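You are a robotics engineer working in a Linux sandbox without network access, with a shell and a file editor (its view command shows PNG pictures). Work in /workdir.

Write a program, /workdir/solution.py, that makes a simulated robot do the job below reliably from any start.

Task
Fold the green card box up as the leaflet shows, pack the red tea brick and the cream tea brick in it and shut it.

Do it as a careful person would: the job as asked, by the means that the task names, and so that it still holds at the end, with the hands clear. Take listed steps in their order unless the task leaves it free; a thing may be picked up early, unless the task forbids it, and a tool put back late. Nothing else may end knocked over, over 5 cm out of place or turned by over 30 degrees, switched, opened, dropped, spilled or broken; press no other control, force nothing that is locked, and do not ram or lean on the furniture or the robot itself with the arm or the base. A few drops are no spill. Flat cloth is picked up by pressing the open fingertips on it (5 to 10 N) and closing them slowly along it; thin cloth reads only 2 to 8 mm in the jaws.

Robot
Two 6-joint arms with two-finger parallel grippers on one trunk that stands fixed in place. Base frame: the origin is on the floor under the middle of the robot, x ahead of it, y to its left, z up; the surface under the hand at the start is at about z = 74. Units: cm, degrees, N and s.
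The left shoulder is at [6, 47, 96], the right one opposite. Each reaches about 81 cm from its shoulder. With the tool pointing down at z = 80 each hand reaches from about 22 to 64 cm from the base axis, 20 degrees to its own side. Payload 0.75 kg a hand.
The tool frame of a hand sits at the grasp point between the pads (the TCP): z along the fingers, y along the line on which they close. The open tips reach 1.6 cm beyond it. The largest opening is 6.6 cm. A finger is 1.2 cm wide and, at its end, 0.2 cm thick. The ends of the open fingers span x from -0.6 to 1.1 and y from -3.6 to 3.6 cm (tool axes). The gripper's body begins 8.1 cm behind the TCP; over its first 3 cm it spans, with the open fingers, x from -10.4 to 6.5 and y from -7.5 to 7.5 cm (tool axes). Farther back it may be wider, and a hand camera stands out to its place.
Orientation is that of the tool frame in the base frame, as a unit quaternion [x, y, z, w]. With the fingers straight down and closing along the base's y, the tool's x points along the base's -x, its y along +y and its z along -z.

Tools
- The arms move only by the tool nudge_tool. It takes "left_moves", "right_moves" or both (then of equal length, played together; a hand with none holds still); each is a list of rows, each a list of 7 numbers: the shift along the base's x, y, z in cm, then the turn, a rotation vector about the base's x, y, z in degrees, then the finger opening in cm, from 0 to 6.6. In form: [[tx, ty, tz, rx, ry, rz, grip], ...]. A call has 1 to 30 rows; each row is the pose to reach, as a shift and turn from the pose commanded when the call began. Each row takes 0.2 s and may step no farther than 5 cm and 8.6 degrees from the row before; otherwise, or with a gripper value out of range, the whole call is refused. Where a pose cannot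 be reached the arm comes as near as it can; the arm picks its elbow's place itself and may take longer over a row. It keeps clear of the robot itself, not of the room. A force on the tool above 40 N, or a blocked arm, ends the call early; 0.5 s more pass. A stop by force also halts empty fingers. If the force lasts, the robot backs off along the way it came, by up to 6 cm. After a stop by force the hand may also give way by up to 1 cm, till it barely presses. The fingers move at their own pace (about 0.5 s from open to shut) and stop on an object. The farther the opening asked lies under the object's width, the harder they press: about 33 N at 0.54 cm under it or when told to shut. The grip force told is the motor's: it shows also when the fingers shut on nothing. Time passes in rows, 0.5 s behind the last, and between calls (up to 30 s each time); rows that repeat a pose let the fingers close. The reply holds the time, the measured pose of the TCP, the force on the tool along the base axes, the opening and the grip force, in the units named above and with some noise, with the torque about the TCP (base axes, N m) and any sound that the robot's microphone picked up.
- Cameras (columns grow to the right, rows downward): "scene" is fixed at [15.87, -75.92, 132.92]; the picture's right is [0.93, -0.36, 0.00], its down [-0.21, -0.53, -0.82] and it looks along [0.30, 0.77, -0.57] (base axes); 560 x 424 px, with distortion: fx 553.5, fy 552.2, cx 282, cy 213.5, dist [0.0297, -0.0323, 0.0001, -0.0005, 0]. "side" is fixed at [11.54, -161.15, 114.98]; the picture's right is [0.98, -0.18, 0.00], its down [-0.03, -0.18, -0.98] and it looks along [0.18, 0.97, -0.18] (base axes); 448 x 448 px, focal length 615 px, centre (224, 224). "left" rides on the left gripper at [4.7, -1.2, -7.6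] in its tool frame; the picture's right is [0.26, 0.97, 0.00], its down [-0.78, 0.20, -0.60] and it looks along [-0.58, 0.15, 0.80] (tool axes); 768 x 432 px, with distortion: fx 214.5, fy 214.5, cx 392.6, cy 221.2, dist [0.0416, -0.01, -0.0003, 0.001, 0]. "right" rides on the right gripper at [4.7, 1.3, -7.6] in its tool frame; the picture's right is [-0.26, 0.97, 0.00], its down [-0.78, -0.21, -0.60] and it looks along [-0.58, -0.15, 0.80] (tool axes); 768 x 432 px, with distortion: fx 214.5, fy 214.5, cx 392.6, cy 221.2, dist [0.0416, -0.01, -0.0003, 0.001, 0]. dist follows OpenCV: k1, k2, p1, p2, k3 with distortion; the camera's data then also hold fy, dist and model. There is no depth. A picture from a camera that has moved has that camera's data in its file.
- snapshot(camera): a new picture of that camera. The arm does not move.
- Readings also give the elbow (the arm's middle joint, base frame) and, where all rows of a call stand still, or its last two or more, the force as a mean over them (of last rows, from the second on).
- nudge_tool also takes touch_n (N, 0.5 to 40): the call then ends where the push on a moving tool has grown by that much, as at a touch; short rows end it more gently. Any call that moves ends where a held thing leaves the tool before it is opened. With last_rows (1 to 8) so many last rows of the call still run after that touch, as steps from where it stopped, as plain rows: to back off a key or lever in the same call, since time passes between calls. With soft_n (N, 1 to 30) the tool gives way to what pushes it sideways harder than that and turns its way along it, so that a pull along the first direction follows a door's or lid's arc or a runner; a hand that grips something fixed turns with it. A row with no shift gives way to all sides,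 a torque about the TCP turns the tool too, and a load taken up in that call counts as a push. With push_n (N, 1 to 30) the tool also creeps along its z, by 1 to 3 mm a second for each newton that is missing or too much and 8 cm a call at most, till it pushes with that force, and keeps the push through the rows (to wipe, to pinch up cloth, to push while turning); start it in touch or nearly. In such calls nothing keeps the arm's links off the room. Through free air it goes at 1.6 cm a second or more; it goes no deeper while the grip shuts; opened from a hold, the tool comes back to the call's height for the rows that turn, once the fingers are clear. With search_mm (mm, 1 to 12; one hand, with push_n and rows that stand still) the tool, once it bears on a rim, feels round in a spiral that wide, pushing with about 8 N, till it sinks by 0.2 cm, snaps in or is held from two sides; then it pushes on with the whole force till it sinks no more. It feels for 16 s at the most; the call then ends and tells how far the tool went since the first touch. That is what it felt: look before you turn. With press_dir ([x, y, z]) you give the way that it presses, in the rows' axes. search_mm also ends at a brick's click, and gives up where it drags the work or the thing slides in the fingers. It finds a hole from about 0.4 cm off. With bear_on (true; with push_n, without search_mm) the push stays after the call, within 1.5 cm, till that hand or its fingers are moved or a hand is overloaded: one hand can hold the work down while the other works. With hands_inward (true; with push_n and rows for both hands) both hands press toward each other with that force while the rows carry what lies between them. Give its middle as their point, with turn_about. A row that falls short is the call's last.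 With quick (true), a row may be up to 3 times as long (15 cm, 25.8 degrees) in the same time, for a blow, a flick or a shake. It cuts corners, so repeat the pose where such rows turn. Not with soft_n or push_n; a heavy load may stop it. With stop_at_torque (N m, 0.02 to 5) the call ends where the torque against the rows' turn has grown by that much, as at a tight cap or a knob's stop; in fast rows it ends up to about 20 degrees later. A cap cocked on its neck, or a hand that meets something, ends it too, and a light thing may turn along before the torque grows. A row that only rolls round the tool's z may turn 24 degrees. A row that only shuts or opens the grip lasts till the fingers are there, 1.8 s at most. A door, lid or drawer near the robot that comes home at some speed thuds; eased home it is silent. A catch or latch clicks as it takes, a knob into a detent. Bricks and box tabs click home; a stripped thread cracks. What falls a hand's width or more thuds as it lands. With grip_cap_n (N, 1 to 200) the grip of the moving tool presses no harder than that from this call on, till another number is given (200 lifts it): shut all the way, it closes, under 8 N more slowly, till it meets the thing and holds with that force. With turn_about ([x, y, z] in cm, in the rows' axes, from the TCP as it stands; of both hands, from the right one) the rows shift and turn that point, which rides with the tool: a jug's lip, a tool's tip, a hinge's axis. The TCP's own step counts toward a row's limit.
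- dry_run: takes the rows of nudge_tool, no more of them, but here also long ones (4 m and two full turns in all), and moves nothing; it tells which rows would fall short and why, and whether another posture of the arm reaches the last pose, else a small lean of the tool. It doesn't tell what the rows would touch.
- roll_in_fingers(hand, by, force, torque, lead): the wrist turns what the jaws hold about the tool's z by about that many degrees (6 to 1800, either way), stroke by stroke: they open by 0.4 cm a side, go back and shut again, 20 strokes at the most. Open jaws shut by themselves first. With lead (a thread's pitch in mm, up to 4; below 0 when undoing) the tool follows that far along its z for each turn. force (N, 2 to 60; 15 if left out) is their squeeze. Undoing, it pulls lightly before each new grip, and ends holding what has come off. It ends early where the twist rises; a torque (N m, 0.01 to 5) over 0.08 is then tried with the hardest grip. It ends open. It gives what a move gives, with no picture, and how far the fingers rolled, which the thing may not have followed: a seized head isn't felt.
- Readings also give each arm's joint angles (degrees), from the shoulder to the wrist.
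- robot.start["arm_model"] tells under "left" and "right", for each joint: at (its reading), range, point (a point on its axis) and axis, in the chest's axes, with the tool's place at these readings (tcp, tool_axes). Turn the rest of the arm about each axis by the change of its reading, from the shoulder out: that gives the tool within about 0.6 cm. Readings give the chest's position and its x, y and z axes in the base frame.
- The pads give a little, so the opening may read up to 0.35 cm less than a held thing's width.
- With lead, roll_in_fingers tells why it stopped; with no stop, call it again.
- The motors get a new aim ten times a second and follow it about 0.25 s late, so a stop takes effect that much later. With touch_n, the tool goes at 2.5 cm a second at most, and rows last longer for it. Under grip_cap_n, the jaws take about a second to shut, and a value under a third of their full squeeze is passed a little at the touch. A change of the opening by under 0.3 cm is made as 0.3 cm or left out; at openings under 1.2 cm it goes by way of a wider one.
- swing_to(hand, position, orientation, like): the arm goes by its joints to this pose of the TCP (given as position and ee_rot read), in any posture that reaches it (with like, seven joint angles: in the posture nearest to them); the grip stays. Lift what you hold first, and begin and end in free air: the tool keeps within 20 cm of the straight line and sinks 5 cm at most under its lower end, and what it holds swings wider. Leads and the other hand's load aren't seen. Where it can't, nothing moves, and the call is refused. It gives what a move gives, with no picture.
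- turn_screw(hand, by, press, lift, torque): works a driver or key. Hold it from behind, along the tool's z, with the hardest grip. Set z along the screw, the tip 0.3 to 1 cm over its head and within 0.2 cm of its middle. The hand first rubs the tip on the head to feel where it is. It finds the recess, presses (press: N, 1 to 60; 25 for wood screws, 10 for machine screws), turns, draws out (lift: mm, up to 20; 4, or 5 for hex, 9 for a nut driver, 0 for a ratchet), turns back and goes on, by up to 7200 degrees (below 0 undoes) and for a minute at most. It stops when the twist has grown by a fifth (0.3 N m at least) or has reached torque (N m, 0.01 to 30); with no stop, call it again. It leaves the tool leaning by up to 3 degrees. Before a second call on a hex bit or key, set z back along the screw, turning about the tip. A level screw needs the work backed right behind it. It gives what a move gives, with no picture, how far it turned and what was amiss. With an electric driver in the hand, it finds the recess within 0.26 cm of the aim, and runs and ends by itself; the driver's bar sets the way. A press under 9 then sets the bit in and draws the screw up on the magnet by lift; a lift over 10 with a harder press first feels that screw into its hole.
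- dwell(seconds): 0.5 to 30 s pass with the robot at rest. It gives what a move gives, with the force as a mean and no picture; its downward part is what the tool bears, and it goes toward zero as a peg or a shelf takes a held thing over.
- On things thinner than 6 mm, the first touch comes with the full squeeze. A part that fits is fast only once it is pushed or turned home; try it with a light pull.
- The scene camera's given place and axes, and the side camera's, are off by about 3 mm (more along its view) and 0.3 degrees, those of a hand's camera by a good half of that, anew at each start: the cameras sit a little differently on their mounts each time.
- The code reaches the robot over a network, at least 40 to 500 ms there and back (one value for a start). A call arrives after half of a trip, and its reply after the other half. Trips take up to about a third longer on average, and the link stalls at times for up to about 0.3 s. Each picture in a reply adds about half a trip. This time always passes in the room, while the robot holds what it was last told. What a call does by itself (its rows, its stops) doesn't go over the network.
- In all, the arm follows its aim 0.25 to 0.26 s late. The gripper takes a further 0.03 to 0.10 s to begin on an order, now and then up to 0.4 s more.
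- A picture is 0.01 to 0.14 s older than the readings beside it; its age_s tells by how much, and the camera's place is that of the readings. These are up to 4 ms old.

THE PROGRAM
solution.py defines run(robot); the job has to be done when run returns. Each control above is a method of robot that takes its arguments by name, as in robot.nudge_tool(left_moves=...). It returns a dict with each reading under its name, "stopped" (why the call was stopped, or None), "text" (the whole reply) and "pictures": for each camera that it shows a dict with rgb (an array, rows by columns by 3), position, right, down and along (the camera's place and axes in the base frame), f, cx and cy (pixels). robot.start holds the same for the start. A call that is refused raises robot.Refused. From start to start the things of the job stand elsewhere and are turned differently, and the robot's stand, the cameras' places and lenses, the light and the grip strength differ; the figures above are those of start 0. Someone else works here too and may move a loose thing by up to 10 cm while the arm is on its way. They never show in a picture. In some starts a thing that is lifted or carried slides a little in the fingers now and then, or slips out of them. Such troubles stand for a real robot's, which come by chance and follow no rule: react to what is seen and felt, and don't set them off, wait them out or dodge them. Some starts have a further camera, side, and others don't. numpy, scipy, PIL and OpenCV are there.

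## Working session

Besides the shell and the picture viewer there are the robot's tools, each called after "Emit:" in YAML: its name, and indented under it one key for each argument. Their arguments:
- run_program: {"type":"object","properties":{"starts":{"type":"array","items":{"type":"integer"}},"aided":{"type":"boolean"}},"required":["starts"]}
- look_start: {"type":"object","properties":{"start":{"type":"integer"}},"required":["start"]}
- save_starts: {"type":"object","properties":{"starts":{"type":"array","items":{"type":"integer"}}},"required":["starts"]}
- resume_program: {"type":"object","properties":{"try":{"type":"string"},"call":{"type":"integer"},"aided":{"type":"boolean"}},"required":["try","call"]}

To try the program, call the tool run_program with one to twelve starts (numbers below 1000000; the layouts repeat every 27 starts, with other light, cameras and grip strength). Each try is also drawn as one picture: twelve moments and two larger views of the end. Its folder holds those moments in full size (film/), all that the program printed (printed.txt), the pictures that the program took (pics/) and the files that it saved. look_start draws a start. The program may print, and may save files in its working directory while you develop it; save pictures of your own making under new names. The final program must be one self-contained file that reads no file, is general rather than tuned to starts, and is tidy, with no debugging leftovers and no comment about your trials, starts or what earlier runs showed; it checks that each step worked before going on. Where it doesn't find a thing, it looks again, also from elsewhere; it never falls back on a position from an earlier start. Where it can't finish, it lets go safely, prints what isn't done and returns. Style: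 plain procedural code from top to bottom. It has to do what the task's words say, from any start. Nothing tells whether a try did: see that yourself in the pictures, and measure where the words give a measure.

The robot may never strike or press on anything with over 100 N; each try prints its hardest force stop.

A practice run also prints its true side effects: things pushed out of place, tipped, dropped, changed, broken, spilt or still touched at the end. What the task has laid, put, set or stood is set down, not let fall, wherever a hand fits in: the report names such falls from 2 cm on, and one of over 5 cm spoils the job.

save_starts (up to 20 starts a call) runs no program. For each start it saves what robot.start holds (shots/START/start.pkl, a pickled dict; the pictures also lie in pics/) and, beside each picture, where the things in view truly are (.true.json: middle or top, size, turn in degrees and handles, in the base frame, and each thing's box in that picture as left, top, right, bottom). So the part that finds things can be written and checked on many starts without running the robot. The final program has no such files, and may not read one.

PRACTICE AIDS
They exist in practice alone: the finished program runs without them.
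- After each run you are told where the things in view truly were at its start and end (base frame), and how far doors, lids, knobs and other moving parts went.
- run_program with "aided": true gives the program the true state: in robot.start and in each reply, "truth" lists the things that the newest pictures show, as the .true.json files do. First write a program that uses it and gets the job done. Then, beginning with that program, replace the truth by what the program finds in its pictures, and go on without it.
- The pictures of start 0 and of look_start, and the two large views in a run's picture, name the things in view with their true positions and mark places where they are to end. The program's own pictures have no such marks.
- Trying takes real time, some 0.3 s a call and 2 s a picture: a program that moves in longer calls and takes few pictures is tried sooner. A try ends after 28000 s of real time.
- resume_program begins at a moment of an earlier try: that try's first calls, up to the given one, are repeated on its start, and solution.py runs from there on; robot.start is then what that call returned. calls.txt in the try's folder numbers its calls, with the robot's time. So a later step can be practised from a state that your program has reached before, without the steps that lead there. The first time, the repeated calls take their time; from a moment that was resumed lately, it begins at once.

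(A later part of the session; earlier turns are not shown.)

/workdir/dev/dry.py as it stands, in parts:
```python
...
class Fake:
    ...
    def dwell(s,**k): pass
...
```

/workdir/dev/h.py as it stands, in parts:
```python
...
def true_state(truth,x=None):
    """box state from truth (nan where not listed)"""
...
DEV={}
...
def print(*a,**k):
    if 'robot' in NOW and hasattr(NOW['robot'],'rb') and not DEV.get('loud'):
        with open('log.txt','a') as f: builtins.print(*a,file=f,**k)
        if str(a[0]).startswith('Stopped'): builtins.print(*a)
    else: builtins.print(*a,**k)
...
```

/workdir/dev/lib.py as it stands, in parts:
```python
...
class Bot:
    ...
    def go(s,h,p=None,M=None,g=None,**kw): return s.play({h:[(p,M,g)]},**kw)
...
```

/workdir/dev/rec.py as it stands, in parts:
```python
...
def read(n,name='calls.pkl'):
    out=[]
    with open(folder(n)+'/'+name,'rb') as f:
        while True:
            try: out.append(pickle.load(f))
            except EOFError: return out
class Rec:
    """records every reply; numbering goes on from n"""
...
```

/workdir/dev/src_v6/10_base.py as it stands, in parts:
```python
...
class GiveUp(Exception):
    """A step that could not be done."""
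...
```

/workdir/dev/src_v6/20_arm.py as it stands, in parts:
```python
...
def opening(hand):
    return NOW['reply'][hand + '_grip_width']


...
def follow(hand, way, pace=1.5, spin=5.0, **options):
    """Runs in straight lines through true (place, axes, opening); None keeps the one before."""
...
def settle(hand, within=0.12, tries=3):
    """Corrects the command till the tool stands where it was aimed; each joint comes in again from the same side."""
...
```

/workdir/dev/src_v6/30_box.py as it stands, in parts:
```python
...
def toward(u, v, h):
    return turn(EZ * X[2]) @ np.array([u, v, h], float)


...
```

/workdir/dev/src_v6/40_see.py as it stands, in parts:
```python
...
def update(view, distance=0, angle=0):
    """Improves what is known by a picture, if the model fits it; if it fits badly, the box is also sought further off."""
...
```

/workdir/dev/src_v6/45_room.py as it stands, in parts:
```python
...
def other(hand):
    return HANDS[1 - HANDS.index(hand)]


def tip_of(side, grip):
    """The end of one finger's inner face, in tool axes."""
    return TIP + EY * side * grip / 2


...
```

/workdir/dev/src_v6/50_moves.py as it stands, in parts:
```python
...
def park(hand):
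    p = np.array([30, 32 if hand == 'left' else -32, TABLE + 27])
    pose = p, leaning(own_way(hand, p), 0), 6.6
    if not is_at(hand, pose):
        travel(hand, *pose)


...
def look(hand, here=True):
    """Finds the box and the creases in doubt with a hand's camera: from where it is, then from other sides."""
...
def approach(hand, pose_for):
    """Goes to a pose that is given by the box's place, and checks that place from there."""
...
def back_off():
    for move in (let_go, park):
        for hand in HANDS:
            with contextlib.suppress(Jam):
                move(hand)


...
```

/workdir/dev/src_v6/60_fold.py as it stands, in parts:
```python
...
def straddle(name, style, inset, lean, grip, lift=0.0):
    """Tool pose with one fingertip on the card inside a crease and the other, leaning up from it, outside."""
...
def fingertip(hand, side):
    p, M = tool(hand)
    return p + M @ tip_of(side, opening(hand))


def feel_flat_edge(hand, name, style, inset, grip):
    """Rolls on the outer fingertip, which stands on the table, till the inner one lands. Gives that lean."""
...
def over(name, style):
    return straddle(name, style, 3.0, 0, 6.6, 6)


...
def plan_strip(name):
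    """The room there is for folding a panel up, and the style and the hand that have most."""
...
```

```bash
cd /workdir && head -48 runs/080_start68/log.txt | cut -c1-130; grep -n -B3 -A12 JAM runs/080_start54/log.txt | cut -c1-330;  grep -n -B3 -A8 JAM runs/080_start58/log.txt | cut -c1-130; grep -B3 -A3 JAM runs/080_start63/log.txt | cut -c1-130
```

```text
== mark find the things call 0
#14 r 197/217 d(0.5,0.3,0.3) at(36.9,-0.6,-103)
#16 r 163/200
#19 r 203/234 unmet inner
#22 l 195/227
#24 l 175/218
#27 l 165/194
#30 brick red 0.78 [ 31.2 -26.   25. ] d(0.5,-0.0,0)
#32 brick cream 0.78 [ 49.  -27.4   7. ] d(0.6,0.0,0)
== mark make room call 32
== mark fold the sides up call 32
#34 r 160/167
#46 prise side+ rest -0 a 1.2 lean -2.9 span 5.35 got (5.31, -0.23)->2.66 f 0.0 is 0
#50 r 166/169
#65 prise side+ rest 0 a 1.2 lean -2.4 span 5.36 got (5.38, -0.23)->2.53 f 0.0 is 0
#69 r 164/169
#82 prise side+ rest 0 a 1.2 lean -2.7 span 5.37 got (5.25, -0.23)->2.82 f 0.1 is 1
#86 r 163/169
#101 prise side+ rest 1 a 1.3 lean -2.5 span 5.42 got (5.47, -0.22)->2.59 f 0.1 is 2
#105 r 165/170
#120 prise side+ rest 2 a 1.3 lean -2.2 span 5.47 got (5.31, -0.21)->2.53 f 0.0 is 6
#124 r 164/168 s+=6
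#131 prise side+ rest 6 a 1.6 lean -1.4 span 5.70 got (5.76, -0.19)->3.81 f 4.5 is 49
#135 r 144/159 at(36.1,-0.3,-107) s+=24
#141 prise side+ rest 23 a 2.0 lean -1.4 span 5.80 got (5.79, -0.2)->2.56 f 0.0 is 110
#145 r 113/117 s+=57
#147 r 182/184
#149 r 115/119
#154 bend side+ rest 56 g 2.14 f 1.8 tips [0.35 4.78 0.25] [0.35 6.58 1.41] want 150 is 135
#159 r 118/127 s+=80
#161 r 177/191
slide [  35.69   -0.11 -106.73] -> [ 36.69   2.92 -93.64] right side+ (1, 25)
#164 r 230/275
#172 r 235/276 at(36.7,3.3,-94)
slide [ 36.67   3.31 -94.  ] -> [ 40.  13. -50.] left side+ (1, -18)
#175 l 95/141 d(0.6,0.6,0.2)
#183 l 109/150 d(0.3,0.5,-0.3) at(40.1,12.7,-51)
#185 l 153/193 d(0.3,0.2,-0.1)
#197 prise side- rest -0 a 1.2 lean -2.8 span 5.35 got (5.34, -0.24)->2.53 f 0.1 is 0
#201 l 151/190
#213 prise side- rest 1 a 1.3 lean -2.7 span 5.41 got (5.41, -0.25)->2.53 f 0.0 is 0
#217 l 150/187
#231 prise side- rest 1 a 1.3 lean -2.6 span 5.41 got (5.18, -0.25)->2.69 f 0.1 is 0
#235 l 152/189
#247 prise side- rest 1 a 1.3 lean -2.6 span 5.41 got (5.38, -0.25)->2.56 f 0.0 is 0
#251 l 144/187 d(0.2,0.4,-0.1) at(39.8,11.9,-52)
#264 prise side- rest -0 a 1.2 lean -2.7 span 5.35 got (5.25, -0.24)->2.53 f 0.0 is 0
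#268 l 150/191
144-carry red [ 37.7  -30.75  -2.  ] -> [40.81  3.64 30.56] right (1, 10, 0) 1.2
145-#604 brick red 0.93 [ 37.9 -30.9  -2. ] d(-0.2,0.1,0)
146-grasp 4.32
147:JAM 610 the red brick is not in the box stopped in row 5 (right hand): the held thing left the tool; the commanded pose is now the measured one
148-#615 l 145/178 w+=94
149-#618 brick red 0.85 [ 37.9 -31.1 177. ] d(-0.3,0.2,0)
150-#620 r 130/158 d(-0.3,0.2,0.2)
151-carry red [ 37.95 -31.1   -3.  ] -> [40.86  3.66 30.52] right (1, 10, 0) 1.1
152-#622 brick red 0.90 [ 38.1 -31.1 177. ] d(-0.1,0.2,0)
153-grasp 4.32
154-#633 brick red 0.59 [41.2  3.5 31. ] d(-0.2,0.2,1)
155-#635 r 135/160
156-== mark pack the cream brick call 635
157-#637 brick cream 0.79 [ 56.7 -30.6  46. ] d(-0.3,-0.0,0)
158-#639 r 133/160
159-carry cream [  56.75  -30.6  -134.  ] -> [43.48 -0.69 30.55] right (1, 10, 0) 1.4
163-carry red [ 44.65 -23.4  -76.  ] -> [42.39  3.09 40.39] right (1, 10, 0) 1.0
164-#735 brick red 0.84 [ 44.9 -23.3 104. ] d(0.5,-0.5,0)
165-grasp 4.32
166:JAM 742 the red brick is not in the box stopped in row 10 (right hand): the held thing left the tool; the commanded pose is no
167-#745 l 158/180
168-#748 brick red 0.39 [ 44.6 -19.3 123. ] d(0.4,-0.7,1)
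169-#748 brick red 0.44 [ 44.6 -19.2 122. ] d(0.4,-0.6,0)
170-#750 brick red 0.44 [ 45.8 -20.7 122. ] d(1.6,-2.1,0)
171-#750 brick red 0.81 [ 44.6 -18.8 122. ] d(0.4,-0.2,0)
172-#752 r 151/166 w-=94
173-carry red [ 44.65 -18.8  -58.  ] -> [42.38  3.11 40.36] right (1, 10, 0) 0.9
174-#754 brick red 0.87 [ 44.8 -19.1 122. ] d(0.6,-0.5,0)
#475 prise wing+ rest 1 a 1.2 lean -3.5 span 4.59 got (4.2, -0.26)->2.92 f 11.5 is 52
#479 l 131/151 at(40.6,5.1,-52) w+=24
#486 prise wing+ rest 26 a 2.4 lean -1.4 span 5.41 got (5.0, -0.12)->2.52 f 10.6 is 70
JAM 487 the wing+ is not up stopped in row 2 (left hand): the force on the tool passed its limit at 40 N (the readings are from af
#492 l 155/163 at(39.7,4.3,-49) w+=33[36]
#494 l 142/151
#501 prise wing+ rest 35 a 2.4 lean -1.4 span 5.15 got (3.7, -0.1)->1.91 f 0.1 is 114
```

```bash
cd /workdir && cat > dev/exp_prise.py <<'EOF'
import sys; sys.path.insert(0,'/workdir/dev')
import h
from h import *
def theta(hand,name):
    r=NOW['robot'].snapshot(camera=hand); return true_state(r['truth'])[0][ANGLE[name]]
def trial(name,cap=12,P=24,share=0.6,inward=3,dl=0.8,cap2=None,inset=1.2,leans=(1.5,3,4.5,6,8,10,13),stop=6,P2=None,extra=0.7,pre=None):
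    _,style,hand=plan_strip(name); approach(hand,lambda:over(name,style))
    (u,v),out,width=STRIPS[name]; out,flip=toward(*out,0),style[0]; span=inset+width
    go(hand,*straddle(name,style,inset,-5.5,span+extra,0.9),pace=2.0); settle(hand)
    lean=feel_flat_edge(hand,name,style,inset,span+extra)-dl
    press=-EZ*P; ARM[hand]['spot']=tip_of(-flip*share,span)
    go(hand,*straddle(name,style,inset,lean,span+extra),push=-EZ*4,rest=0); go(hand,push=press,rest=0)
    go(hand,*straddle(name,style,inset,lean,span-0.2)[:2],width-1.4,push=press-out*inward,grip_cap_n=cap,rest=3)
    c=at(u,v,0)
    def st(): return f"[{opening(hand):.2f} f{NOW['reply'][hand+'_finger_force']:.0f} in{(c-fingertip(hand,-flip))@out:.2f} dz{fingertip(hand,flip)[2]-fingertip(hand,-flip)[2]:.2f}]"
    txt=f"{name} cap{cap}/{cap2} P{P} sh{share} inw{inward} dl{dl} a{inset} lean{lean:.1f} "+st()
    if cap2: go(hand,grip_cap_n=cap2,rest=3); txt+=st()
    if pre: pre(locals()); txt+=st()
    ARM[hand]['spot']=tip_of(-flip,span)
    for d in leans:
        f=d/(MOST_LEAN-lean)
        go(hand,*straddle(name,style,inset,lean+d,span-0.2+(width-span)*f)[:2],push=-EZ*(P2 or P)-out*inward,rest=0)
        t=theta(hand,name); txt+=f" {d}:{t:.1f}"+st()
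        if t>stop or opening(hand)<width-0.5: break
    if t>stop:
        go(hand,*straddle(name,style,inset,lean+2,span-0.2)[:2],rest=0)
    go(hand,grip=span+0.9,push=-EZ*3,grip_cap_n=200,rest=0); go(hand,*straddle(name,style,inset,0,span+0.9,1.5),push=(0,0,0),rest=0); go(hand,*over(name,style),pace=2.0)
    look(hand); t=theta(hand,name); X[ANGLE[name]]=t
    builtins.print(txt,f'-> rest {t:.1f}'); return t
EOF
cat > solution.py <<'EOF'
import sys; sys.path.insert(0,'/workdir/dev')
import h, exp_prise as e
def then():
    e.trial('side+')
    e.trial('side+',cap=18,inward=5)
    e.trial('side+',cap=12,cap2=22,inward=5)
    e.trial('side+',share=0.2,dl=1.5,cap=18,inward=5)
    raise h.GiveUp('end')
def run(robot):
    h.DEV.update(resume=('80_68',34),then=then)
    try: h.run(h.Rec(robot))
    except h.GiveUp: pass
EOF
sed -n 30,37p runs/080_start68/calls.txt
```

```text
30 82.7 s snapshot
31 86.5 s nudge_tool
32 86.8 s snapshot
33 90.6 s nudge_tool
34 91.0 s snapshot
35 93.0 s nudge_tool
36 94.2 s nudge_tool
37 95.5 s nudge_tool
```

Emit:
resume_program:
  try: "080_start68"
  call: 34
  aided: true

```text
start 68: the program crashed; ended at 154 s after 51 calls; force stops 1, the hardest at 40 N; side effects: none; picture: runs/081_start68/film.png
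truly, at the start (base frame, cm): green card box middle [36.4, -0.9, 74.1], turned -14.0 degrees; tea brick middle [30.7, -26.0, 74.8], turned 25.0 degrees; green card box inside top [36.5, -0.7, 74.3], turned -14.0 degrees; tea brick middle [48.4, -27.4, 74.8], turned 7.0 degrees; green card box back wall middle [38.5, 7.8, 74.1], turned to -0.0 degrees (shut 90.0, open 0.0); green card box left side middle [27.0, 1.4, 74.1], turned to 0.0 degrees (shut 90.0, open 0.0); green card box front wall middle [34.3, -9.6, 74.1], turned to -0.0 degrees (shut 90.0, open 0.0); green card box left back ear middle [29.1, 10.0, 74.1], turned to 0.0 degrees (shut 90.0, open 0.0); green card box right side middle [45.9, -3.2, 74.1], turned to 0.0 degrees (shut 90.0, open 0.0); green card box wall top middle [33.8, -11.9, 74.1], turned to -0.0 degrees (shut 90.0, open 0.0); green card box right back ear middle [47.9, 5.5, 74.1], turned to 0.0 degrees (shut 90.0, open 0.0); green card box left front ear middle [24.9, -7.5, 74.1], turned to -0.0 degrees (shut 90.0, open 0.0); green card box inner wall middle [33.2, -14.2, 74.1], turned to 0.0 degrees (shut 90.0, open 0.0); green card box right front ear middle [43.7, -12.0, 74.1], turned to -0.0 degrees (shut 90.0, open 0.0); green card box lid middle [40.5, 16.1, 74.1], turned to 0.0 degrees (shut 90.0, open 0.0); green card box left lid wing middle [32.1, 18.3, 74.1], turned to 0.0 degrees (shut 90.0, open 0.0)
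truly, at the end (base frame, cm): green card box middle [33.1, -0.2, 74.2], turned -16.0 degrees; tea brick middle [30.7, -26.0, 74.8], turned 25.0 degrees; green card box inside top [33.1, 0.0, 74.3], turned -16.0 degrees; tea brick middle [48.4, -27.4, 74.8], turned 7.0 degrees; green card box right side middle [42.4, -2.9, 74.2], turned to 0.6 degrees (shut 90.0, open 0.0); green card box right back ear middle [44.9, 5.7, 74.2], turned to 0.1 degrees (shut 90.0, open 0.0); green card box right front ear middle [39.8, -11.6, 74.2], turned to 0.0 degrees (shut 90.0, open 0.0); green card box front wall middle [30.6, -8.8, 74.2], turned to 0.4 degrees (shut 90.0, open 0.0); green card box back wall middle [35.6, 8.5, 74.2], turned to 0.0 degrees (shut 90.0, open 0.0); green card box wall top middle [29.9, -11.1, 74.2], turned to -0.0 degrees (shut 90.0, open 0.0); green card box inner wall middle [29.3, -13.4, 74.2], turned to -0.0 degrees (shut 90.0, open 0.0); green card box right lid wing middle [46.4, 14.4, 74.2], turned to 0.0 degrees (shut 90.0, open 0.0); green card box left side middle [23.7, 2.5, 74.2], turned to 0.0 degrees (shut 90.0, open 0.0); green card box lid middle [37.9, 16.6, 74.2], turned to -0.0 degrees (shut 90.0, open 0.0); green card box left back ear middle [26.2, 11.1, 74.2], turned to 0.1 degrees (shut 90.0, open 0.0); green card box left front ear middle [21.2, -6.3, 74.2], turned to 0.1 degrees (shut 90.0, open 0.0)
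truly, parts that move: green card box back wall turns from 90 (shut) to 0 (open) degrees: -0 at the start, -0 to -0 on the way, 0 at the end; green card box left side turns from 90 (shut) to 0 (open) degrees: 0 at the start, 0 to 0 on the way, 0 at the end; green card box front wall turns from 90 (shut) to 0 (open) degrees: -0 at the start, -0 to 0.4 on the way, 0.4 at the end; green card box left back ear turns from 90 (shut) to 0 (open) degrees: 0 at the start, 0 to 0.1 on the way, 0.1 at the end; green card box right side turns from 90 (shut) to 0 (open) degrees: 0 at the start, 0 to 7.5 on the way, 0.6 at the end; green card box wall top turns from 90 (shut) to 0 (open) degrees: -0 at the start, -0 to -0 on the way, -0 at the end; green card box right back ear turns from 90 (shut) to 0 (open) degrees: 0 at the start, 0 to 0.1 on the way, 0.1 at the end; green card box left front ear turns from 90 (shut) to 0 (open) degrees: -0 at the start, -0 to 0.1 on the way, 0.1 at the end
side+ cap12/None P24 sh0.6 inw3 dl0.8 a1.2 lean-2.8 [5.31 f10 in1.01 dz-0.23] 1.5:1.7[5.31 f10 in1.00 dz-0.13] 3:3.9[5.31 f10 in1.01 dz0.03] 4.5:5.9[5.28 f10 in1.00 dz0.16] 6:7.5[5.28 f10 in1.01 dz0.28] -> rest 1.1
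side+ cap18/None P24 sh0.6 inw5 dl0.8 a1.2 lean-4.6 [3.52 f9 in-0.20 dz-0.25] 1.5:0.0[3.04 f8 in-0.37 dz-0.16] -> rest -0.0
Traceback (most recent call last):
  File "solution.py", line 11, in run
    try: h.run(h.Rec(robot))
         ~~~~~^^^^^^^^^^^^^^
  File "/workdir/src/90_run.py", line 18, in run
    steps = dev_steps(steps)  # dev
  File "/workdir/dev/h.py", line 94, in dev_steps
    if 'then' in DEV: DEV['then']()
                      ~~~~~~~~~~~^^
  File "solution.py", line 6, in then
    e.trial('side+',cap=12,cap2=22,inward=5)
    ~~~~~~~^^^^^^^^^^^^^^^^^^^^^^^^^^^^^^^^^
  File "/workdir/dev/exp_prise.py", line 17, in trial
    if cap2: go(hand,grip_cap_n=cap2,rest=3); txt+=st()
             ~~^^^^^^^^^^^^^^^^^^^^^^^^^^^^^
  File "/workdir/src/20_arm.py", line 162, in go
    follow(hand, [(p, M, grip)], **options)
    ~~~~~~^^^^^^^^^^^^^^^^^^^^^^^^^^^^^^^^^
  File "/workdir/src/20_arm.py", line 158, in follow
    run_joints(hand, [(joints(hand, p, M), grip) for p, M, grip in poses[1:]], **options)
    ~~~~~~~~~~^^^^^^^^^^^^^^^^^^^^^^^^^^^^^^^^^^^^^^^^^^^^^^^^^^^^^^^^^^^^^^^^^^^^^^^^^^^
  File "/workdir/src/20_arm.py", line 147, in run_joints
    send(hand, poses[1:] + poses[-1:] * rest, **options)
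    ~~~~^^^^^^^^^^^^^^^^^^^^^^^^^^^^^^^^^^^^^^^^^^^^^^^^
  File "/workdir/dev/h.py", line 67, in send
    try: _send(*a,**k)
         ~~~~~^^^^^^^^
  File "/workdir/src/20_arm.py", line 121, in send
    raise Jam(reply['stopped'] or 'out of reach')
h.Jam: stopped in row 4 (right hand): the force on the tool passed its limit at 40 N (the readings are from after the stop); the commanded pose is now the measured one
```

```bash
cd /workdir && cat >> dev/exp_prise.py <<'EOF'
def trial2(name,cap=12,P=24,share=0.6,inward=3,dl=0.8,inset=1.2,stages=((6,4),(12,4),(20,4),(32,4),(45,3)),P2=None,extra=0.7,dwell=0,cap2=None):
    _,style,hand=plan_strip(name); park(other(hand)); approach(hand,lambda:over(name,style))
    (u,v),out,width=STRIPS[name]; out,flip=toward(*out,0),style[0]; span=inset+width
    go(hand,*straddle(name,style,inset,-5.5,span+extra,0.9),pace=2.0); settle(hand)
    lean=feel_flat_edge(hand,name,style,inset,span+extra)-dl
    press=-EZ*P; ARM[hand]['spot']=tip_of(-flip*share,span)
    go(hand,*straddle(name,style,inset,lean,span+extra),push=-EZ*4,rest=0); go(hand,push=press,rest=0)
    go(hand,*straddle(name,style,inset,lean,span-0.2)[:2],width-1.4,push=press-out*inward,grip_cap_n=cap,rest=3)
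    c=at(u,v,0)
    def st(): return f"[{opening(hand):.2f} f{NOW['reply'][hand+'_finger_force']:.0f} in{(c-fingertip(hand,-flip))@out:.2f} F{NOW['reply'][hand+'_ft_force'][2]:.0f}]"
    txt=f"{name} {hand[0]} cap{cap}/{cap2} P{P} sh{share} inw{inward} a{inset} lean{lean:.1f} "+st()
    ARM[hand]['spot']=tip_of(-flip,span); d0=0
    for k,(d1,n) in enumerate(stages):
        follow(hand,[(*straddle(name,style,inset,lean+d,span-0.2+(width-span)*d/(MOST_LEAN-lean))[:2],None) for d in np.linspace(d0,d1,n+1)[1:]],spin=6,push=-EZ*(P2 or P)-out*inward,rest=0,**({'grip_cap_n':cap2} if cap2 and k==1 else {})); d0=d1
        t=theta(hand,name); txt+=f" {d1}:{t:.0f}"+st()
        if dwell and k<2: NOW['robot'].dwell(seconds=dwell)
        if opening(hand)<width-0.8: break
    a=(c-fingertip(hand,-flip))@out; l=min(lean+d0,30)
    go(hand,*straddle(name,style,a,l,6.2),push=-EZ*4,grip_cap_n=200,rest=0); go(hand,*straddle(name,style,a,l,6.2,4),push=(0,0,0),rest=0); go(hand,*over(name,style),pace=2.0)
    t=theta(hand,name); X[ANGLE[name]]=t; look(hand)
    builtins.print(txt,f'-> rest {t:.1f}'); return t
EOF
cat > solution.py <<'EOF'
import sys; sys.path.insert(0,'/workdir/dev')
import h, exp_prise as e
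def then():
    for name in ('side+','wing+','wing-','side-'):
        if h.plan_strip(name)[0]<0: print(name,'no room'); continue
        try: e.trial2(name)
        except h.Jam as j: print(name,'jam'); h.back_off(); h.look('left',False)
    raise h.GiveUp('end')
def run(robot):
    h.DEV.update(resume=('80_68',34),then=then)
    try: h.run(h.Rec(robot))
    except h.GiveUp: pass
EOF
```

```text
(no output)
```

Emit:
resume_program:
  try: "080_start68"
  call: 34
  aided: true

```text
start 68: the program ran to its end; ended at 189 s after 64 calls; force stops 0; side effects: none; picture: runs/082_start68/film.png
truly, at the start (base frame, cm): green card box middle [36.4, -0.9, 74.1], turned -14.0 degrees; tea brick middle [30.7, -26.0, 74.8], turned 25.0 degrees; green card box inside top [36.5, -0.7, 74.3], turned -14.0 degrees; tea brick middle [48.4, -27.4, 74.8], turned 7.0 degrees; green card box back wall middle [38.5, 7.8, 74.1], turned to -0.0 degrees (shut 90.0, open 0.0); green card box left side middle [27.0, 1.4, 74.1], turned to 0.0 degrees (shut 90.0, open 0.0); green card box front wall middle [34.3, -9.6, 74.1], turned to -0.0 degrees (shut 90.0, open 0.0); green card box left back ear middle [29.1, 10.0, 74.1], turned to 0.0 degrees (shut 90.0, open 0.0); green card box right side middle [45.9, -3.2, 74.1], turned to 0.0 degrees (shut 90.0, open 0.0); green card box wall top middle [33.8, -11.9, 74.1], turned to -0.0 degrees (shut 90.0, open 0.0); green card box right back ear middle [47.9, 5.5, 74.1], turned to 0.0 degrees (shut 90.0, open 0.0); green card box left front ear middle [24.9, -7.5, 74.1], turned to -0.0 degrees (shut 90.0, open 0.0); green card box inner wall middle [33.2, -14.2, 74.1], turned to 0.0 degrees (shut 90.0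, open 0.0); green card box right front ear middle [43.7, -12.0, 74.1], turned to -0.0 degrees (shut 90.0, open 0.0); green card box lid middle [40.5, 16.1, 74.1], turned to 0.0 degrees (shut 90.0, open 0.0); green card box left lid wing middle [32.1, 18.3, 74.1], turned to 0.0 degrees (shut 90.0, open 0.0)
truly, at the end (base frame, cm): green card box middle [35.8, -0.8, 74.2], turned -13.0 degrees; tea brick middle [30.7, -26.0, 74.8], turned 25.0 degrees; green card box inside top [35.8, -0.6, 74.3], turned -13.0 degrees; tea brick middle [48.4, -27.4, 74.8], turned 7.0 degrees; green card box left lid wing middle [31.3, 18.4, 74.2], turned to 1.2 degrees (shut 90.0, open 0.0); green card box lid middle [39.7, 16.2, 74.1], turned to 0.0 degrees (shut 90.0, open 0.0); green card box lid flap middle [41.5, 24.0, 74.2], turned to 0.1 degrees (shut 90.0, open 0.0); green card box left back ear middle [28.4, 10.1, 74.2], turned to 0.1 degrees (shut 90.0, open 0.0); green card box back wall middle [37.8, 7.9, 74.2], turned to -0.0 degrees (shut 90.0, open 0.0); green card box right lid wing middle [48.3, 14.5, 74.2], turned to 0.1 degrees (shut 90.0, open 0.0); green card box left side middle [26.3, 1.4, 74.2], turned to 0.0 degrees (shut 90.0, open 0.0); green card box right back ear middle [47.2, 5.7, 74.2], turned to 0.0 degrees (shut 90.0, open 0.0); green card box right side middle [45.3, -3.0, 74.2], turned to 1.0 degrees (shut 90.0, open 0.0); green card box left front ear middle [24.3, -7.5, 74.2], turned to 0.0 degrees (shut 90.0, open 0.0); green card box front wall middle [33.8, -9.6, 74.2], turned to 0.0 degrees (shut 90.0, open 0.0); green card box wall top middle [33.2, -11.9, 74.2], turned to -0.0 degrees (shut 90.0, open 0.0)
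truly, parts that move: green card box back wall turns from 90 (shut) to 0 (open) degrees: -0 at the start, -0.1 to -0 on the way, -0 at the end; green card box left side turns from 90 (shut) to 0 (open) degrees: 0 at the start, 0 to 0 on the way, 0 at the end; green card box front wall turns from 90 (shut) to 0 (open) degrees: -0 at the start, -0 to -0 on the way, 0 at the end; green card box left back ear turns from 90 (shut) to 0 (open) degrees: 0 at the start, 0 to 0.1 on the way, 0.1 at the end; green card box right side turns from 90 (shut) to 0 (open) degrees: 0 at the start, 0 to 15.3 on the way, 1 at the end; green card box wall top turns from 90 (shut) to 0 (open) degrees: -0 at the start, -0 to -0 on the way, -0 at the end; green card box right back ear turns from 90 (shut) to 0 (open) degrees: 0 at the start, 0 to 0 on the way, 0 at the end; green card box left front ear turns from 90 (shut) to 0 (open) degrees: -0 at the start, -0 to -0 on the way, 0 at the end
side+ r cap12/None P24 sh0.6 inw3 a1.2 lean-2.6 [5.28 f10 in1.07 F16] 6:8[5.25 f11 in1.06 F17] 12:15[5.18 f10 in1.05 F17] 20:1[2.66 f0 in0.97 F17] -> rest 1.0
wing+ l cap12/None P24 sh0.6 inw3 a1.2 lean-3.4 [4.35 f11 in1.02 F17] 6:8[4.29 f11 in1.01 F16] 12:0[1.95 f1 in1.04 F22] -> rest 0.1
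wing- l cap12/None P24 sh0.6 inw3 a1.2 lean-3.5 [4.16 f10 in0.78 F25] 6:8[4.13 f10 in0.77 F26] 12:15[4.10 f10 in0.74 F24] 20:1[2.02 f0 in0.59 F18] -> rest 1.2
side- no room
```

```bash
cd /workdir && sed -i 's/try: e.trial2(name)/try: e.trial2(name,cap2=17,stages=((4,3),(12,4),(20,3),(32,3),(45,3)))/' solution.py
```

```text
(no output)
```

Emit:
resume_program:
  try: "080_start68"
  call: 34
  aided: true

```text
start 68: the program ran to its end; ended at 193 s after 71 calls; force stops 0; side effects: none; picture: runs/083_start68/film.png
truly, at the start (base frame, cm): green card box middle [36.4, -0.9, 74.1], turned -14.0 degrees; tea brick middle [30.7, -26.0, 74.8], turned 25.0 degrees; green card box inside top [36.5, -0.7, 74.3], turned -14.0 degrees; tea brick middle [48.4, -27.4, 74.8], turned 7.0 degrees; green card box back wall middle [38.5, 7.8, 74.1], turned to -0.0 degrees (shut 90.0, open 0.0); green card box left side middle [27.0, 1.4, 74.1], turned to 0.0 degrees (shut 90.0, open 0.0); green card box front wall middle [34.3, -9.6, 74.1], turned to -0.0 degrees (shut 90.0, open 0.0); green card box left back ear middle [29.1, 10.0, 74.1], turned to 0.0 degrees (shut 90.0, open 0.0); green card box right side middle [45.9, -3.2, 74.1], turned to 0.0 degrees (shut 90.0, open 0.0); green card box wall top middle [33.8, -11.9, 74.1], turned to -0.0 degrees (shut 90.0, open 0.0); green card box right back ear middle [47.9, 5.5, 74.1], turned to 0.0 degrees (shut 90.0, open 0.0); green card box left front ear middle [24.9, -7.5, 74.1], turned to -0.0 degrees (shut 90.0, open 0.0); green card box inner wall middle [33.2, -14.2, 74.1], turned to 0.0 degrees (shut 90.0, open 0.0); green card box right front ear middle [43.7, -12.0, 74.1], turned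 to -0.0 degrees (shut 90.0, open 0.0); green card box lid middle [40.5, 16.1, 74.1], turned to 0.0 degrees (shut 90.0, open 0.0); green card box left lid wing middle [32.1, 18.3, 74.1], turned to 0.0 degrees (shut 90.0, open 0.0)
truly, at the end (base frame, cm): green card box middle [35.9, -1.1, 74.2], turned -14.0 degrees; tea brick middle [30.7, -26.0, 74.8], turned 25.0 degrees; green card box inside top [35.9, -0.9, 74.3], turned -14.0 degrees; tea brick middle [48.4, -27.4, 74.8], turned 7.0 degrees; green card box left lid wing middle [31.9, 18.2, 74.7], turned to 19.5 degrees (shut 90.0, open 0.0); green card box lid middle [40.2, 15.8, 74.2], turned to 0.0 degrees (shut 90.0, open 0.0); green card box left back ear middle [28.7, 10.0, 74.2], turned to 0.1 degrees (shut 90.0, open 0.0); green card box lid flap middle [42.2, 23.6, 74.2], turned to 0.1 degrees (shut 90.0, open 0.0); green card box back wall middle [38.1, 7.6, 74.2], turned to -0.0 degrees (shut 90.0, open 0.0); green card box right lid wing middle [48.8, 13.9, 74.3], turned to 4.1 degrees (shut 90.0, open 0.0); green card box left side middle [26.5, 1.4, 74.2], turned to 0.0 degrees (shut 90.0, open 0.0); green card box right back ear middle [47.5, 5.1, 74.2], turned to 0.0 degrees (shut 90.0, open 0.0); green card box right side middle [45.3, -3.5, 74.2], turned to 2.7 degrees (shut 90.0, open 0.0); green card box left front ear middle [24.2, -7.5, 74.2], turned to 0.0 degrees (shut 90.0, open 0.0); green card box front wall middle [33.7, -9.8, 74.2], turned to 0.0 degrees (shut 90.0, open 0.0); green card box wall top middle [33.1, -12.1, 74.2], turned to -0.0 degrees (shut 90.0, open 0.0)
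truly, parts that move: green card box back wall turns from 90 (shut) to 0 (open) degrees: -0 at the start, -0.1 to -0 on the way, -0 at the end; green card box left side turns from 90 (shut) to 0 (open) degrees: 0 at the start, 0 to 0 on the way, 0 at the end; green card box front wall turns from 90 (shut) to 0 (open) degrees: -0 at the start, -0 to 0.1 on the way, 0 at the end; green card box left back ear turns from 90 (shut) to 0 (open) degrees: 0 at the start, 0 to 0.1 on the way, 0.1 at the end; green card box right side turns from 90 (shut) to 0 (open) degrees: 0 at the start, 0 to 15.5 on the way, 2.7 at the end; green card box wall top turns from 90 (shut) to 0 (open) degrees: -0 at the start, -0 to -0 on the way, -0 at the end; green card box right back ear turns from 90 (shut) to 0 (open) degrees: 0 at the start, 0 to 0 on the way, 0 at the end; green card box left front ear turns from 90 (shut) to 0 (open) degrees: -0 at the start, -0 to -0 on the way, 0 at the end
side+ r cap12/17 P24 sh0.6 inw3 a1.2 lean-2.6 [5.34 f10 in1.13 F16] 4:5[5.31 f10 in1.07 F17] 12:16[5.25 f14 in1.11 F16] 20:3[2.75 f0 in0.92 F17] -> rest 2.7
wing+ l cap12/17 P24 sh0.6 inw3 a1.2 lean-3.3 [4.38 f10 in1.02 F17] 4:6[4.35 f11 in1.01 F17] 12:16[4.29 f14 in1.22 F15] 20:4[1.60 f0 in0.91 F21] -> rest 4.1
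wing- l cap12/17 P24 sh0.6 inw3 a1.2 lean-3.8 [4.26 f11 in0.88 F25] 4:5[4.26 f10 in0.88 F26] 12:16[4.19 f14 in0.86 F26] 20:27[4.10 f15 in0.82 F27] 32:36[3.52 f8 in0.46 F25] 45:46[3.01 f15 in0.32 F28] -> rest 19.5
side- no room
```

```bash
cd /workdir && sed -i 's/if dwell and k<2: NOW/if dwell and k==1: NOW/' dev/exp_prise.py && sed -i 's/cap2=17,stages=((4,3),(12,4),(20,3),(32,3),(45,3))/cap2=21,dwell=8,stages=((4,2),(11,2),(12,1),(20,2),(45,5))/' solution.py
```

```text
(no output)
```

Emit:
resume_program:
  try: "080_start68"
  call: 34
  aided: true

```text
start 68: the program ran to its end; ended at 214 s after 72 calls; force stops 0; side effects: none; picture: runs/084_start68/film.png
truly, at the start (base frame, cm): green card box middle [36.4, -0.9, 74.1], turned -14.0 degrees; tea brick middle [30.7, -26.0, 74.8], turned 25.0 degrees; green card box inside top [36.5, -0.7, 74.3], turned -14.0 degrees; tea brick middle [48.4, -27.4, 74.8], turned 7.0 degrees; green card box back wall middle [38.5, 7.8, 74.1], turned to -0.0 degrees (shut 90.0, open 0.0); green card box left side middle [27.0, 1.4, 74.1], turned to 0.0 degrees (shut 90.0, open 0.0); green card box front wall middle [34.3, -9.6, 74.1], turned to -0.0 degrees (shut 90.0, open 0.0); green card box left back ear middle [29.1, 10.0, 74.1], turned to 0.0 degrees (shut 90.0, open 0.0); green card box right side middle [45.9, -3.2, 74.1], turned to 0.0 degrees (shut 90.0, open 0.0); green card box wall top middle [33.8, -11.9, 74.1], turned to -0.0 degrees (shut 90.0, open 0.0); green card box right back ear middle [47.9, 5.5, 74.1], turned to 0.0 degrees (shut 90.0, open 0.0); green card box left front ear middle [24.9, -7.5, 74.1], turned to -0.0 degrees (shut 90.0, open 0.0); green card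 box inner wall middle [33.2, -14.2, 74.1], turned to 0.0 degrees (shut 90.0, open 0.0); green card box right front ear middle [43.7, -12.0, 74.1], turned to -0.0 degrees (shut 90.0, open 0.0); green card box lid middle [40.5, 16.1, 74.1], turned to 0.0 degrees (shut 90.0, open 0.0); green card box left lid wing middle [32.1, 18.3, 74.1], turned to 0.0 degrees (shut 90.0, open 0.0)
truly, at the end (base frame, cm): green card box middle [35.7, -0.9, 74.2], turned -11.0 degrees; tea brick middle [30.7, -26.0, 74.8], turned 25.0 degrees; green card box inside top [35.7, -0.7, 74.3], turned -11.0 degrees; tea brick middle [48.4, -27.4, 74.8], turned 7.0 degrees; green card box left lid wing middle [30.6, 18.2, 74.3], turned to 5.4 degrees (shut 90.0, open 0.0); green card box lid middle [39.1, 16.2, 74.1], turned to 0.0 degrees (shut 90.0, open 0.0); green card box lid flap middle [40.7, 24.1, 74.2], turned to 0.2 degrees (shut 90.0, open 0.0); green card box left back ear middle [27.9, 9.8, 74.2], turned to 0.0 degrees (shut 90.0, open 0.0); green card box back wall middle [37.5, 7.9, 74.2], turned to -0.0 degrees (shut 90.0, open 0.0); green card box right lid wing middle [47.7, 14.7, 74.2], turned to 0.3 degrees (shut 90.0, open 0.0); green card box left side middle [26.1, 1.1, 74.2], turned to 0.1 degrees (shut 90.0, open 0.0); green card box right back ear middle [46.9, 5.9, 74.2], turned to 0.1 degrees (shut 90.0, open 0.0); green card box right side middle [45.2, -2.8, 74.2], turned to 0.1 degrees (shut 90.0, open 0.0); green card box left front ear middle [24.3, -7.9, 74.2], turned to 0.1 degrees (shut 90.0, open 0.0); green card box front wall middle [33.9, -9.7, 74.2], turned to 0.0 degrees (shut 90.0, open 0.0); green card box wall top middle [33.4, -12.0, 74.2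], turned to -0.0 degrees (shut 90.0, open 0.0)
truly, parts that move: green card box back wall turns from 90 (shut) to 0 (open) degrees: -0 at the start, -0.1 to -0 on the way, -0 at the end; green card box left side turns from 90 (shut) to 0 (open) degrees: 0 at the start, 0 to 0.1 on the way, 0.1 at the end; green card box front wall turns from 90 (shut) to 0 (open) degrees: -0 at the start, -0 to 0.2 on the way, 0 at the end; green card box left back ear turns from 90 (shut) to 0 (open) degrees: 0 at the start, 0 to 0 on the way, 0 at the end; green card box right side turns from 90 (shut) to 0 (open) degrees: 0 at the start, 0 to 5.2 on the way, 0.1 at the end; green card box wall top turns from 90 (shut) to 0 (open) degrees: -0 at the start, -0 to -0 on the way, -0 at the end; green card box right back ear turns from 90 (shut) to 0 (open) degrees: 0 at the start, 0 to 0.1 on the way, 0.1 at the end; green card box left front ear turns from 90 (shut) to 0 (open) degrees: -0 at the start, -0 to 0.1 on the way, 0.1 at the end
side+ r cap12/21 P24 sh0.6 inw3 a1.2 lean-2.8 [5.28 f10 in0.98 F16] 4:5[5.25 f11 in0.97 F16] 11:0[2.62 f0 in0.04 F16] -> rest 0.1
wing+ l cap12/21 P24 sh0.6 inw3 a1.2 lean-3.5 [4.48 f11 in1.22 F16] 4:6[4.45 f10 in1.22 F16] 11:0[3.01 f0 in0.85 F18] 12:0[1.89 f0 in0.77 F19] -> rest 0.3
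wing- l cap12/21 P24 sh0.6 inw3 a1.2 lean-3.8 [3.87 f10 in0.58 F25] 4:5[3.87 f10 in0.55 F26] 11:14[3.81 f20 in0.56 F25] 12:15[3.78 f20 in0.55 F25] 20:22[3.49 f12 in0.26 F24] 45:5[1.63 f0 in0.15 F18] -> rest 5.4
side- no room
```

```bash
cd /workdir && python3 - <<'EOF'
s=open('dev/exp_prise.py').read()
s=s.replace("        if dwell and k==1: NOW","        if k==0 and want: P2=P+np.clip(want-NOW['reply'][hand+'_ft_force'][2],0,11); go(hand,push=-EZ*P2-out*inward); txt+=f' P2 {P2:.0f}'+st()\n        if dwell and k==1: NOW").replace("dwell=0,cap2=None):","dwell=0,cap2=None,want=0):")
open('dev/exp_prise.py','w').write(s)
EOF
sed -i 's/cap2=21,dwell=8,stages=((4,2),(11,2),(12,1),(20,2),(45,5))/cap2=19,want=27,inward=4,stages=((4,2),(20,7),(45,5))/' solution.py
```

```text
(no output)
```

Emit:
resume_program:
  try: "080_start68"
  call: 34
  aided: true

```text
start 68: the program ran to its end; ended at 233 s after 95 calls; force stops 0; side effects: none; picture: runs/085_start68/film.png
truly, at the start (base frame, cm): green card box middle [36.4, -0.9, 74.1], turned -14.0 degrees; tea brick middle [30.7, -26.0, 74.8], turned 25.0 degrees; green card box inside top [36.5, -0.7, 74.3], turned -14.0 degrees; tea brick middle [48.4, -27.4, 74.8], turned 7.0 degrees; green card box back wall middle [38.5, 7.8, 74.1], turned to -0.0 degrees (shut 90.0, open 0.0); green card box left side middle [27.0, 1.4, 74.1], turned to 0.0 degrees (shut 90.0, open 0.0); green card box front wall middle [34.3, -9.6, 74.1], turned to -0.0 degrees (shut 90.0, open 0.0); green card box left back ear middle [29.1, 10.0, 74.1], turned to 0.0 degrees (shut 90.0, open 0.0); green card box right side middle [45.9, -3.2, 74.1], turned to 0.0 degrees (shut 90.0, open 0.0); green card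 box wall top middle [33.8, -11.9, 74.1], turned to -0.0 degrees (shut 90.0, open 0.0); green card box right back ear middle [47.9, 5.5, 74.1], turned to 0.0 degrees (shut 90.0, open 0.0); green card box left front ear middle [24.9, -7.5, 74.1], turned to -0.0 degrees (shut 90.0, open 0.0); green card box inner wall middle [33.2, -14.2, 74.1], turned to 0.0 degrees (shut 90.0, open 0.0); green card box right front ear middle [43.7, -12.0, 74.1], turned to -0.0 degrees (shut 90.0, open 0.0); green card box lid middle [40.5, 16.1, 74.1], turned to 0.0 degrees (shut 90.0, open 0.0); green card box left lid wing middle [32.1, 18.3, 74.1], turned to 0.0 degrees (shut 90.0, open 0.0)
truly, at the end (base frame, cm): green card box middle [37.3, -1.1, 74.2], turned -13.0 degrees; tea brick middle [30.7, -26.0, 74.8], turned 25.0 degrees; green card box inside top [37.4, -0.9, 74.3], turned -13.0 degrees; tea brick middle [48.4, -27.4, 74.8], turned 7.0 degrees; green card box left side middle [28.0, 1.1, 74.9], turned to 19.9 degrees (shut 90.0, open 0.0); green card box left back ear middle [30.0, 9.8, 74.8], turned to 0.0 degrees (shut 90.0, open 0.0); green card box left front ear middle [25.9, -7.8, 74.8], turned to 0.0 degrees (shut 90.0, open 0.0); green card box back wall middle [39.3, 7.7, 74.2], turned to -0.0 degrees (shut 90.0, open 0.0); green card box front wall middle [35.3, -9.8, 74.2], turned to 0.0 degrees (shut 90.0, open 0.0); green card box wall top middle [34.8, -12.1, 74.2], turned to -0.0 degrees (shut 90.0, open 0.0); green card box left lid wing middle [32.9, 18.1, 74.7], turned to 19.4 degrees (shut 90.0, open 0.0); green card box inner wall middle [34.2, -14.4, 74.2], turned to -0.0 degrees (shut 90.0, open 0.0); green card box right side middle [46.7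, -3.2, 74.6], turned to 11.9 degrees (shut 90.0, open 0.0); green card box lid middle [41.2, 15.9, 74.2], turned to -0.0 degrees (shut 90.0, open 0.0); green card box right back ear middle [48.7, 5.5, 74.6], turned to 0.0 degrees (shut 90.0, open 0.0); green card box right front ear middle [44.7, -12.1, 74.6], turned to -0.0 degrees (shut 90.0, open 0.0)
truly, parts that move: green card box back wall turns from 90 (shut) to 0 (open) degrees: -0 at the start, -0.1 to -0 on the way, -0 at the end; green card box left side turns from 90 (shut) to 0 (open) degrees: 0 at the start, 0 to 45.9 on the way, 19.9 at the end; green card box front wall turns from 90 (shut) to 0 (open) degrees: -0 at the start, -0 to -0 on the way, 0 at the end; green card box left back ear turns from 90 (shut) to 0 (open) degrees: 0 at the start, 0 to 0 on the way, 0 at the end; green card box right side turns from 90 (shut) to 0 (open) degrees: 0 at the start, 0 to 25.7 on the way, 11.9 at the end; green card box wall top turns from 90 (shut) to 0 (open) degrees: -0 at the start, -0 to -0 on the way, -0 at the end; green card box right back ear turns from 90 (shut) to 0 (open) degrees: 0 at the start, 0 to 0 on the way, 0 at the end; green card box left front ear turns from 90 (shut) to 0 (open) degrees: -0 at the start, -0 to -0 on the way, 0 at the end
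side+ r cap12/19 P24 sh0.6 inw4 a1.2 lean-2.7 [5.34 f10 in1.03 F16] 4:5[5.31 f10 in1.02 F16] P2 35[5.31 f11 in1.02 F28] 20:26[5.15 f14 in0.99 F27] 45:12[2.43 f0 in0.92 F27] -> rest 12.0
wing+ l cap12/19 P24 sh0.6 inw4 a1.2 lean-3.2 [4.42 f10 in1.06 F17] 4:6[4.42 f10 in1.11 F16] P2 35[4.42 f10 in1.10 F33] 20:28[4.26 f14 in1.12 F23] 45:14[1.98 f0 in0.85 F23] -> rest 13.8
wing- l cap12/19 P24 sh0.6 inw4 a1.2 lean-3.9 [3.78 f11 in0.59 F27] 4:5[3.78 f10 in0.63 F26] P2 24[3.78 f10 in0.62 F26] 20:24[3.65 f16 in0.57 F27] 45:45[2.91 f16 in0.70 F27] -> rest 19.4
side- l cap12/19 P24 sh0.6 inw4 a1.2 lean-2.9 [5.06 f10 in0.97 F26] 4:5[5.02 f11 in0.97 F23] P2 28[5.02 f11 in0.98 F26] 20:22[4.16 f13 in0.32 F28] 45:46[3.81 f15 in0.38 F30] -> rest 19.9
```

```bash
cd /workdir && for d in runs/078_start* runs/080_start*; do echo -n "$(basename $d): "; grep ' brick ' $d/log.txt | grep -v JAM | awk '{printf "%s%s ", substr($3,1,1), substr($4,2)}'; echo; done; cat src/42_find.py | sed -n '/def brick/,$p' | head -60; grep -n "^def " src/42_find.py src/40_see.py
```

```text
078_start28: r.69 c.70 phe r.70 r.83 r.62 phe c.68 c.49 c.55 
078_start30: r.81 c.75 phe r.86 r.20 r.78 r.73 r.88 r.62 phe c.75 c.78 c.79 
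078_start33: r.59 c.73 phe r.57 r.69 r.72 r.87 r.61 phe c.69 c.62 c.53 
078_start39: r.56 c.79 r.83 r.86 phe r.81 r.86 r.84 
078_start43: r.73 c.75 r.82 r.89 
078_start44: r.63 c.75 c.63 c.56 phe r.66 r.65 r.42 r.42 r.47 phe c.75 c.65 c.52 
078_start46: r.72 c.75 r.61 r.61 
078_start52: r.73 c.76 phe r.77 r.76 r.52 phe c.76 c.75 c.75 
080_start54: r.87 c.74 phe r.89 r.93 r.85 r.90 r.59 phe c.79 c.81 c.72 
080_start56: r.85 c.81 phe r.80 r.81 r.59 phe c.81 c.78 c.67 
080_start58: r.72 c.81 phe r.74 r.84 r.39 r.44 r.44 r.81 r.87 r.65 phe c.78 c.68 c.69 
080_start59: r.81 c.86 phe r.81 r.77 r.53 phe c.79 c.83 c.73 
080_start61: r.74 c.68 c.56 c.55 c.50 c.53 c.54 c.58 c.71 c.62 c.59 crick 
080_start62: r.68 c.86 c.35 c.35 c.53 c.46 c.27 c.17 c.54 phe r.63 r.64 r.68 r.43 r.43 r.53 phe c.38 c.10 c.31 c.31 c.53 c.50 c.59 
080_start63: r.80 c.79 phe r.76 r.85 r.60 phe c.72 c.76 c.72 
080_start64: r.79 c.72 
080_start67: r.81 c.81 phe r.83 r.81 r.60 phe c.81 c.82 c.73 
080_start68: r.78 c.78 phe r.84 r.76 r.56 phe c.77 c.82 c.75 
def brick_print(cell):
    """What a brick's top looks like: a frame and lettering on its ground."""
    x, y, _ = np.abs(level_cells((0, 0), 6, 0, 0.05)).transpose(2, 0, 1)
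    ink = (np.abs(np.maximum(x - 4.0, y - 1.68)) < 0.08) + 0.3 * ((x < 2.2) & (y < 1.1))
    picture = cv2.GaussianBlur((0.5 * ((x < 4.5) & (y < 2.2)) - ink).astype('f4'), (0, 0), 16 * cell)
    picture = picture[::round(cell / 0.05), ::round(cell / 0.05)]
    picture = picture - cv2.GaussianBlur(picture, (0, 0), 3)
    return picture / np.abs(picture).sum()


def find_brick(view, colour, middle, half, cell, under=0.0):
    """The place near some middle that looks most like a brick of a colour: score, x, y and angle."""
    rgb, cells = view['rgb'].astype('f4') + 20, level_cells(middle, half + 6, TABLE + BRICK[2] + under, cell)
    red = rgb[..., 0] / rgb[..., 1]
    image, seen = from_above(view, np.log(red if colour == 'red' else rgb[..., 2]), cells)
    tint = cv2.blur(from_above(view, red, cells)[0], (round(2 / cell),) * 2)
    detail = cv2.GaussianBlur(image, (0, 0), 0.7) - cv2.GaussianBlur(image, (0, 0), 3)
    detail *= (seen & ((tint > 1.25) if colour == 'red' else (tint > 0.8) & (tint < 1.3))) / (
        cv2.GaussianBlur(np.abs(detail), (0, 0), 5) + 0.012)
    found = matches(detail, cells, brick_print(cell), np.arange(0, 180, 40 * cell))
    angle = found[found[:, 0].argmax(), 3]
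    found = matches(detail, cells, brick_print(cell), angle + np.linspace(-30, 30, 7) * cell)
    return found[found[:, 0].argmax()]


def map_table(views):
    """Notes where the green floor was seen, and the near edge of the table, where the floor gives way to it."""
    cells = level_cells((45, 0), 55, TABLE)
    count, light = np.zeros((2, *cells.shape[:2]), 'f4')
    for view in views:
        green, seen = from_above(view, view['green'], cells)
        seen &= (np.linalg.norm(cells - view['place'], axis=2) < 90) & (from_above(view, view['rgb'].max(2), cells)[0] > 45)
        eye = camera_pose(view, X)[0]
        card = np.isfinite(cast(panel_frames(X), eye, cells.reshape(-1, 3) - eye)[0]).reshape(seen.shape)
        seen = cv2.erode((seen & ~card).astype('u1'), np.ones((5, 5)))
        count, light = count + seen, light + seen * np.clip((0.12 - green) / 0.04, -1, 1)
    vote = light / np.maximum(count, 1)
    rise = [cv2.Sobel(vote, -1, *order) * cv2.erode((count > 0).astype('u1'), np.ones((3, 3))) for order in ((1, 0), (0, 1))]
    edges = []
    for azimuth in range(-80, 81):
        depth, normal = cells @ heading(azimuth), heading(azimuth)
        sums = np.bincount((depth[depth > 0] / CELL).astype(int), (rise[0] * normal[0] + rise[1] * normal[1])[depth > 0])
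        sums = np.convolve(sums[:90], [1, 2, 2, 2, 1], 'same')
        edges.append((sums.max(), azimuth, (sums.argmax() + 0.5) * CELL))
    NOW['edge'] = max(edges)[1:]
    NOW['floor'] = cells[vote < -0.5, :2]


def on_table(points):
    """How far some points lie beyond the table's near edge."""
    return points @ heading(NOW['edge'][0]) - NOW['edge'][1]


# the leaflet's green drawings, and white places between them: along its foot, and up its board
DRAWINGS = [(-15, 22.4), (-4.7, 23.1), (5.3, 23.1), (15.2, 23.1), (-15, 14.6), (-5, 14), (4.5, 13.8), (15.1, 14.5),
            (-10.2, 5.5), (10, 4.9)]
MARGINS = [(-10, 23), (0.3, 23), (10.2, 23), (-10, 14.5), (-0.2, 14), (9.8, 14), (-18, 5), (0, 5), (18, 5), (-10, 18.5)]
LEAFLET_LEAN, LEAFLET_SIZE = 28, np.array([21.0, 19.0, 26.5])


src/42_find.py:3:def brick_print(cell):
src/42_find.py:13:def find_brick(view, colour, middle, half, cell, under=0.0):
src/42_find.py:28:def map_table(views):
src/42_find.py:51:def on_table(points):
src/42_find.py:63:def find_leaflet(views):
src/42_find.py:85:def gap_to_leaflet(points):
src/40_see.py:7:def take(name):
src/40_see.py:12:def make_view(name, picture):
src/40_see.py:25:def camera_pose(view, state):
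src/40_see.py:42:def project(view, camera, points):
src/40_see.py:52:def block(xs, ys, zs):
src/40_see.py:56:def hand_hulls(grip):
src/40_see.py:69:def robot_mask(view):
src/40_see.py:89:def in_sight(view, camera, points):
src/40_see.py:98:def edges_in_view(view, state, panels):
src/40_see.py:131:def find_edges(view, pixels, normal, reach):
src/40_see.py:149:def robust_step(change, offset, found, spread, weight, moved):
src/40_see.py:159:def fit(view, guess, panels, doubts):
src/40_see.py:182:def scan(view, state, k, others):
src/40_see.py:196:def match(view, guess, doubts):
src/40_see.py:212:def merit(result):
src/40_see.py:216:def accept(result):
src/40_see.py:225:def update(view, distance=0, angle=0):
src/40_see.py:237:def sight_fingertips(view):
src/40_see.py:262:def doubt(index, by):
src/40_see.py:273:def level_cells(middle, half, height, cell=CELL):
src/40_see.py:279:def from_above(view, image, cells):
src/40_see.py:286:def matches(image, cells, pattern, angles):
src/40_see.py:296:def seek_box(view, distance, angle):
src/40_see.py:314:def find_box(views):
```

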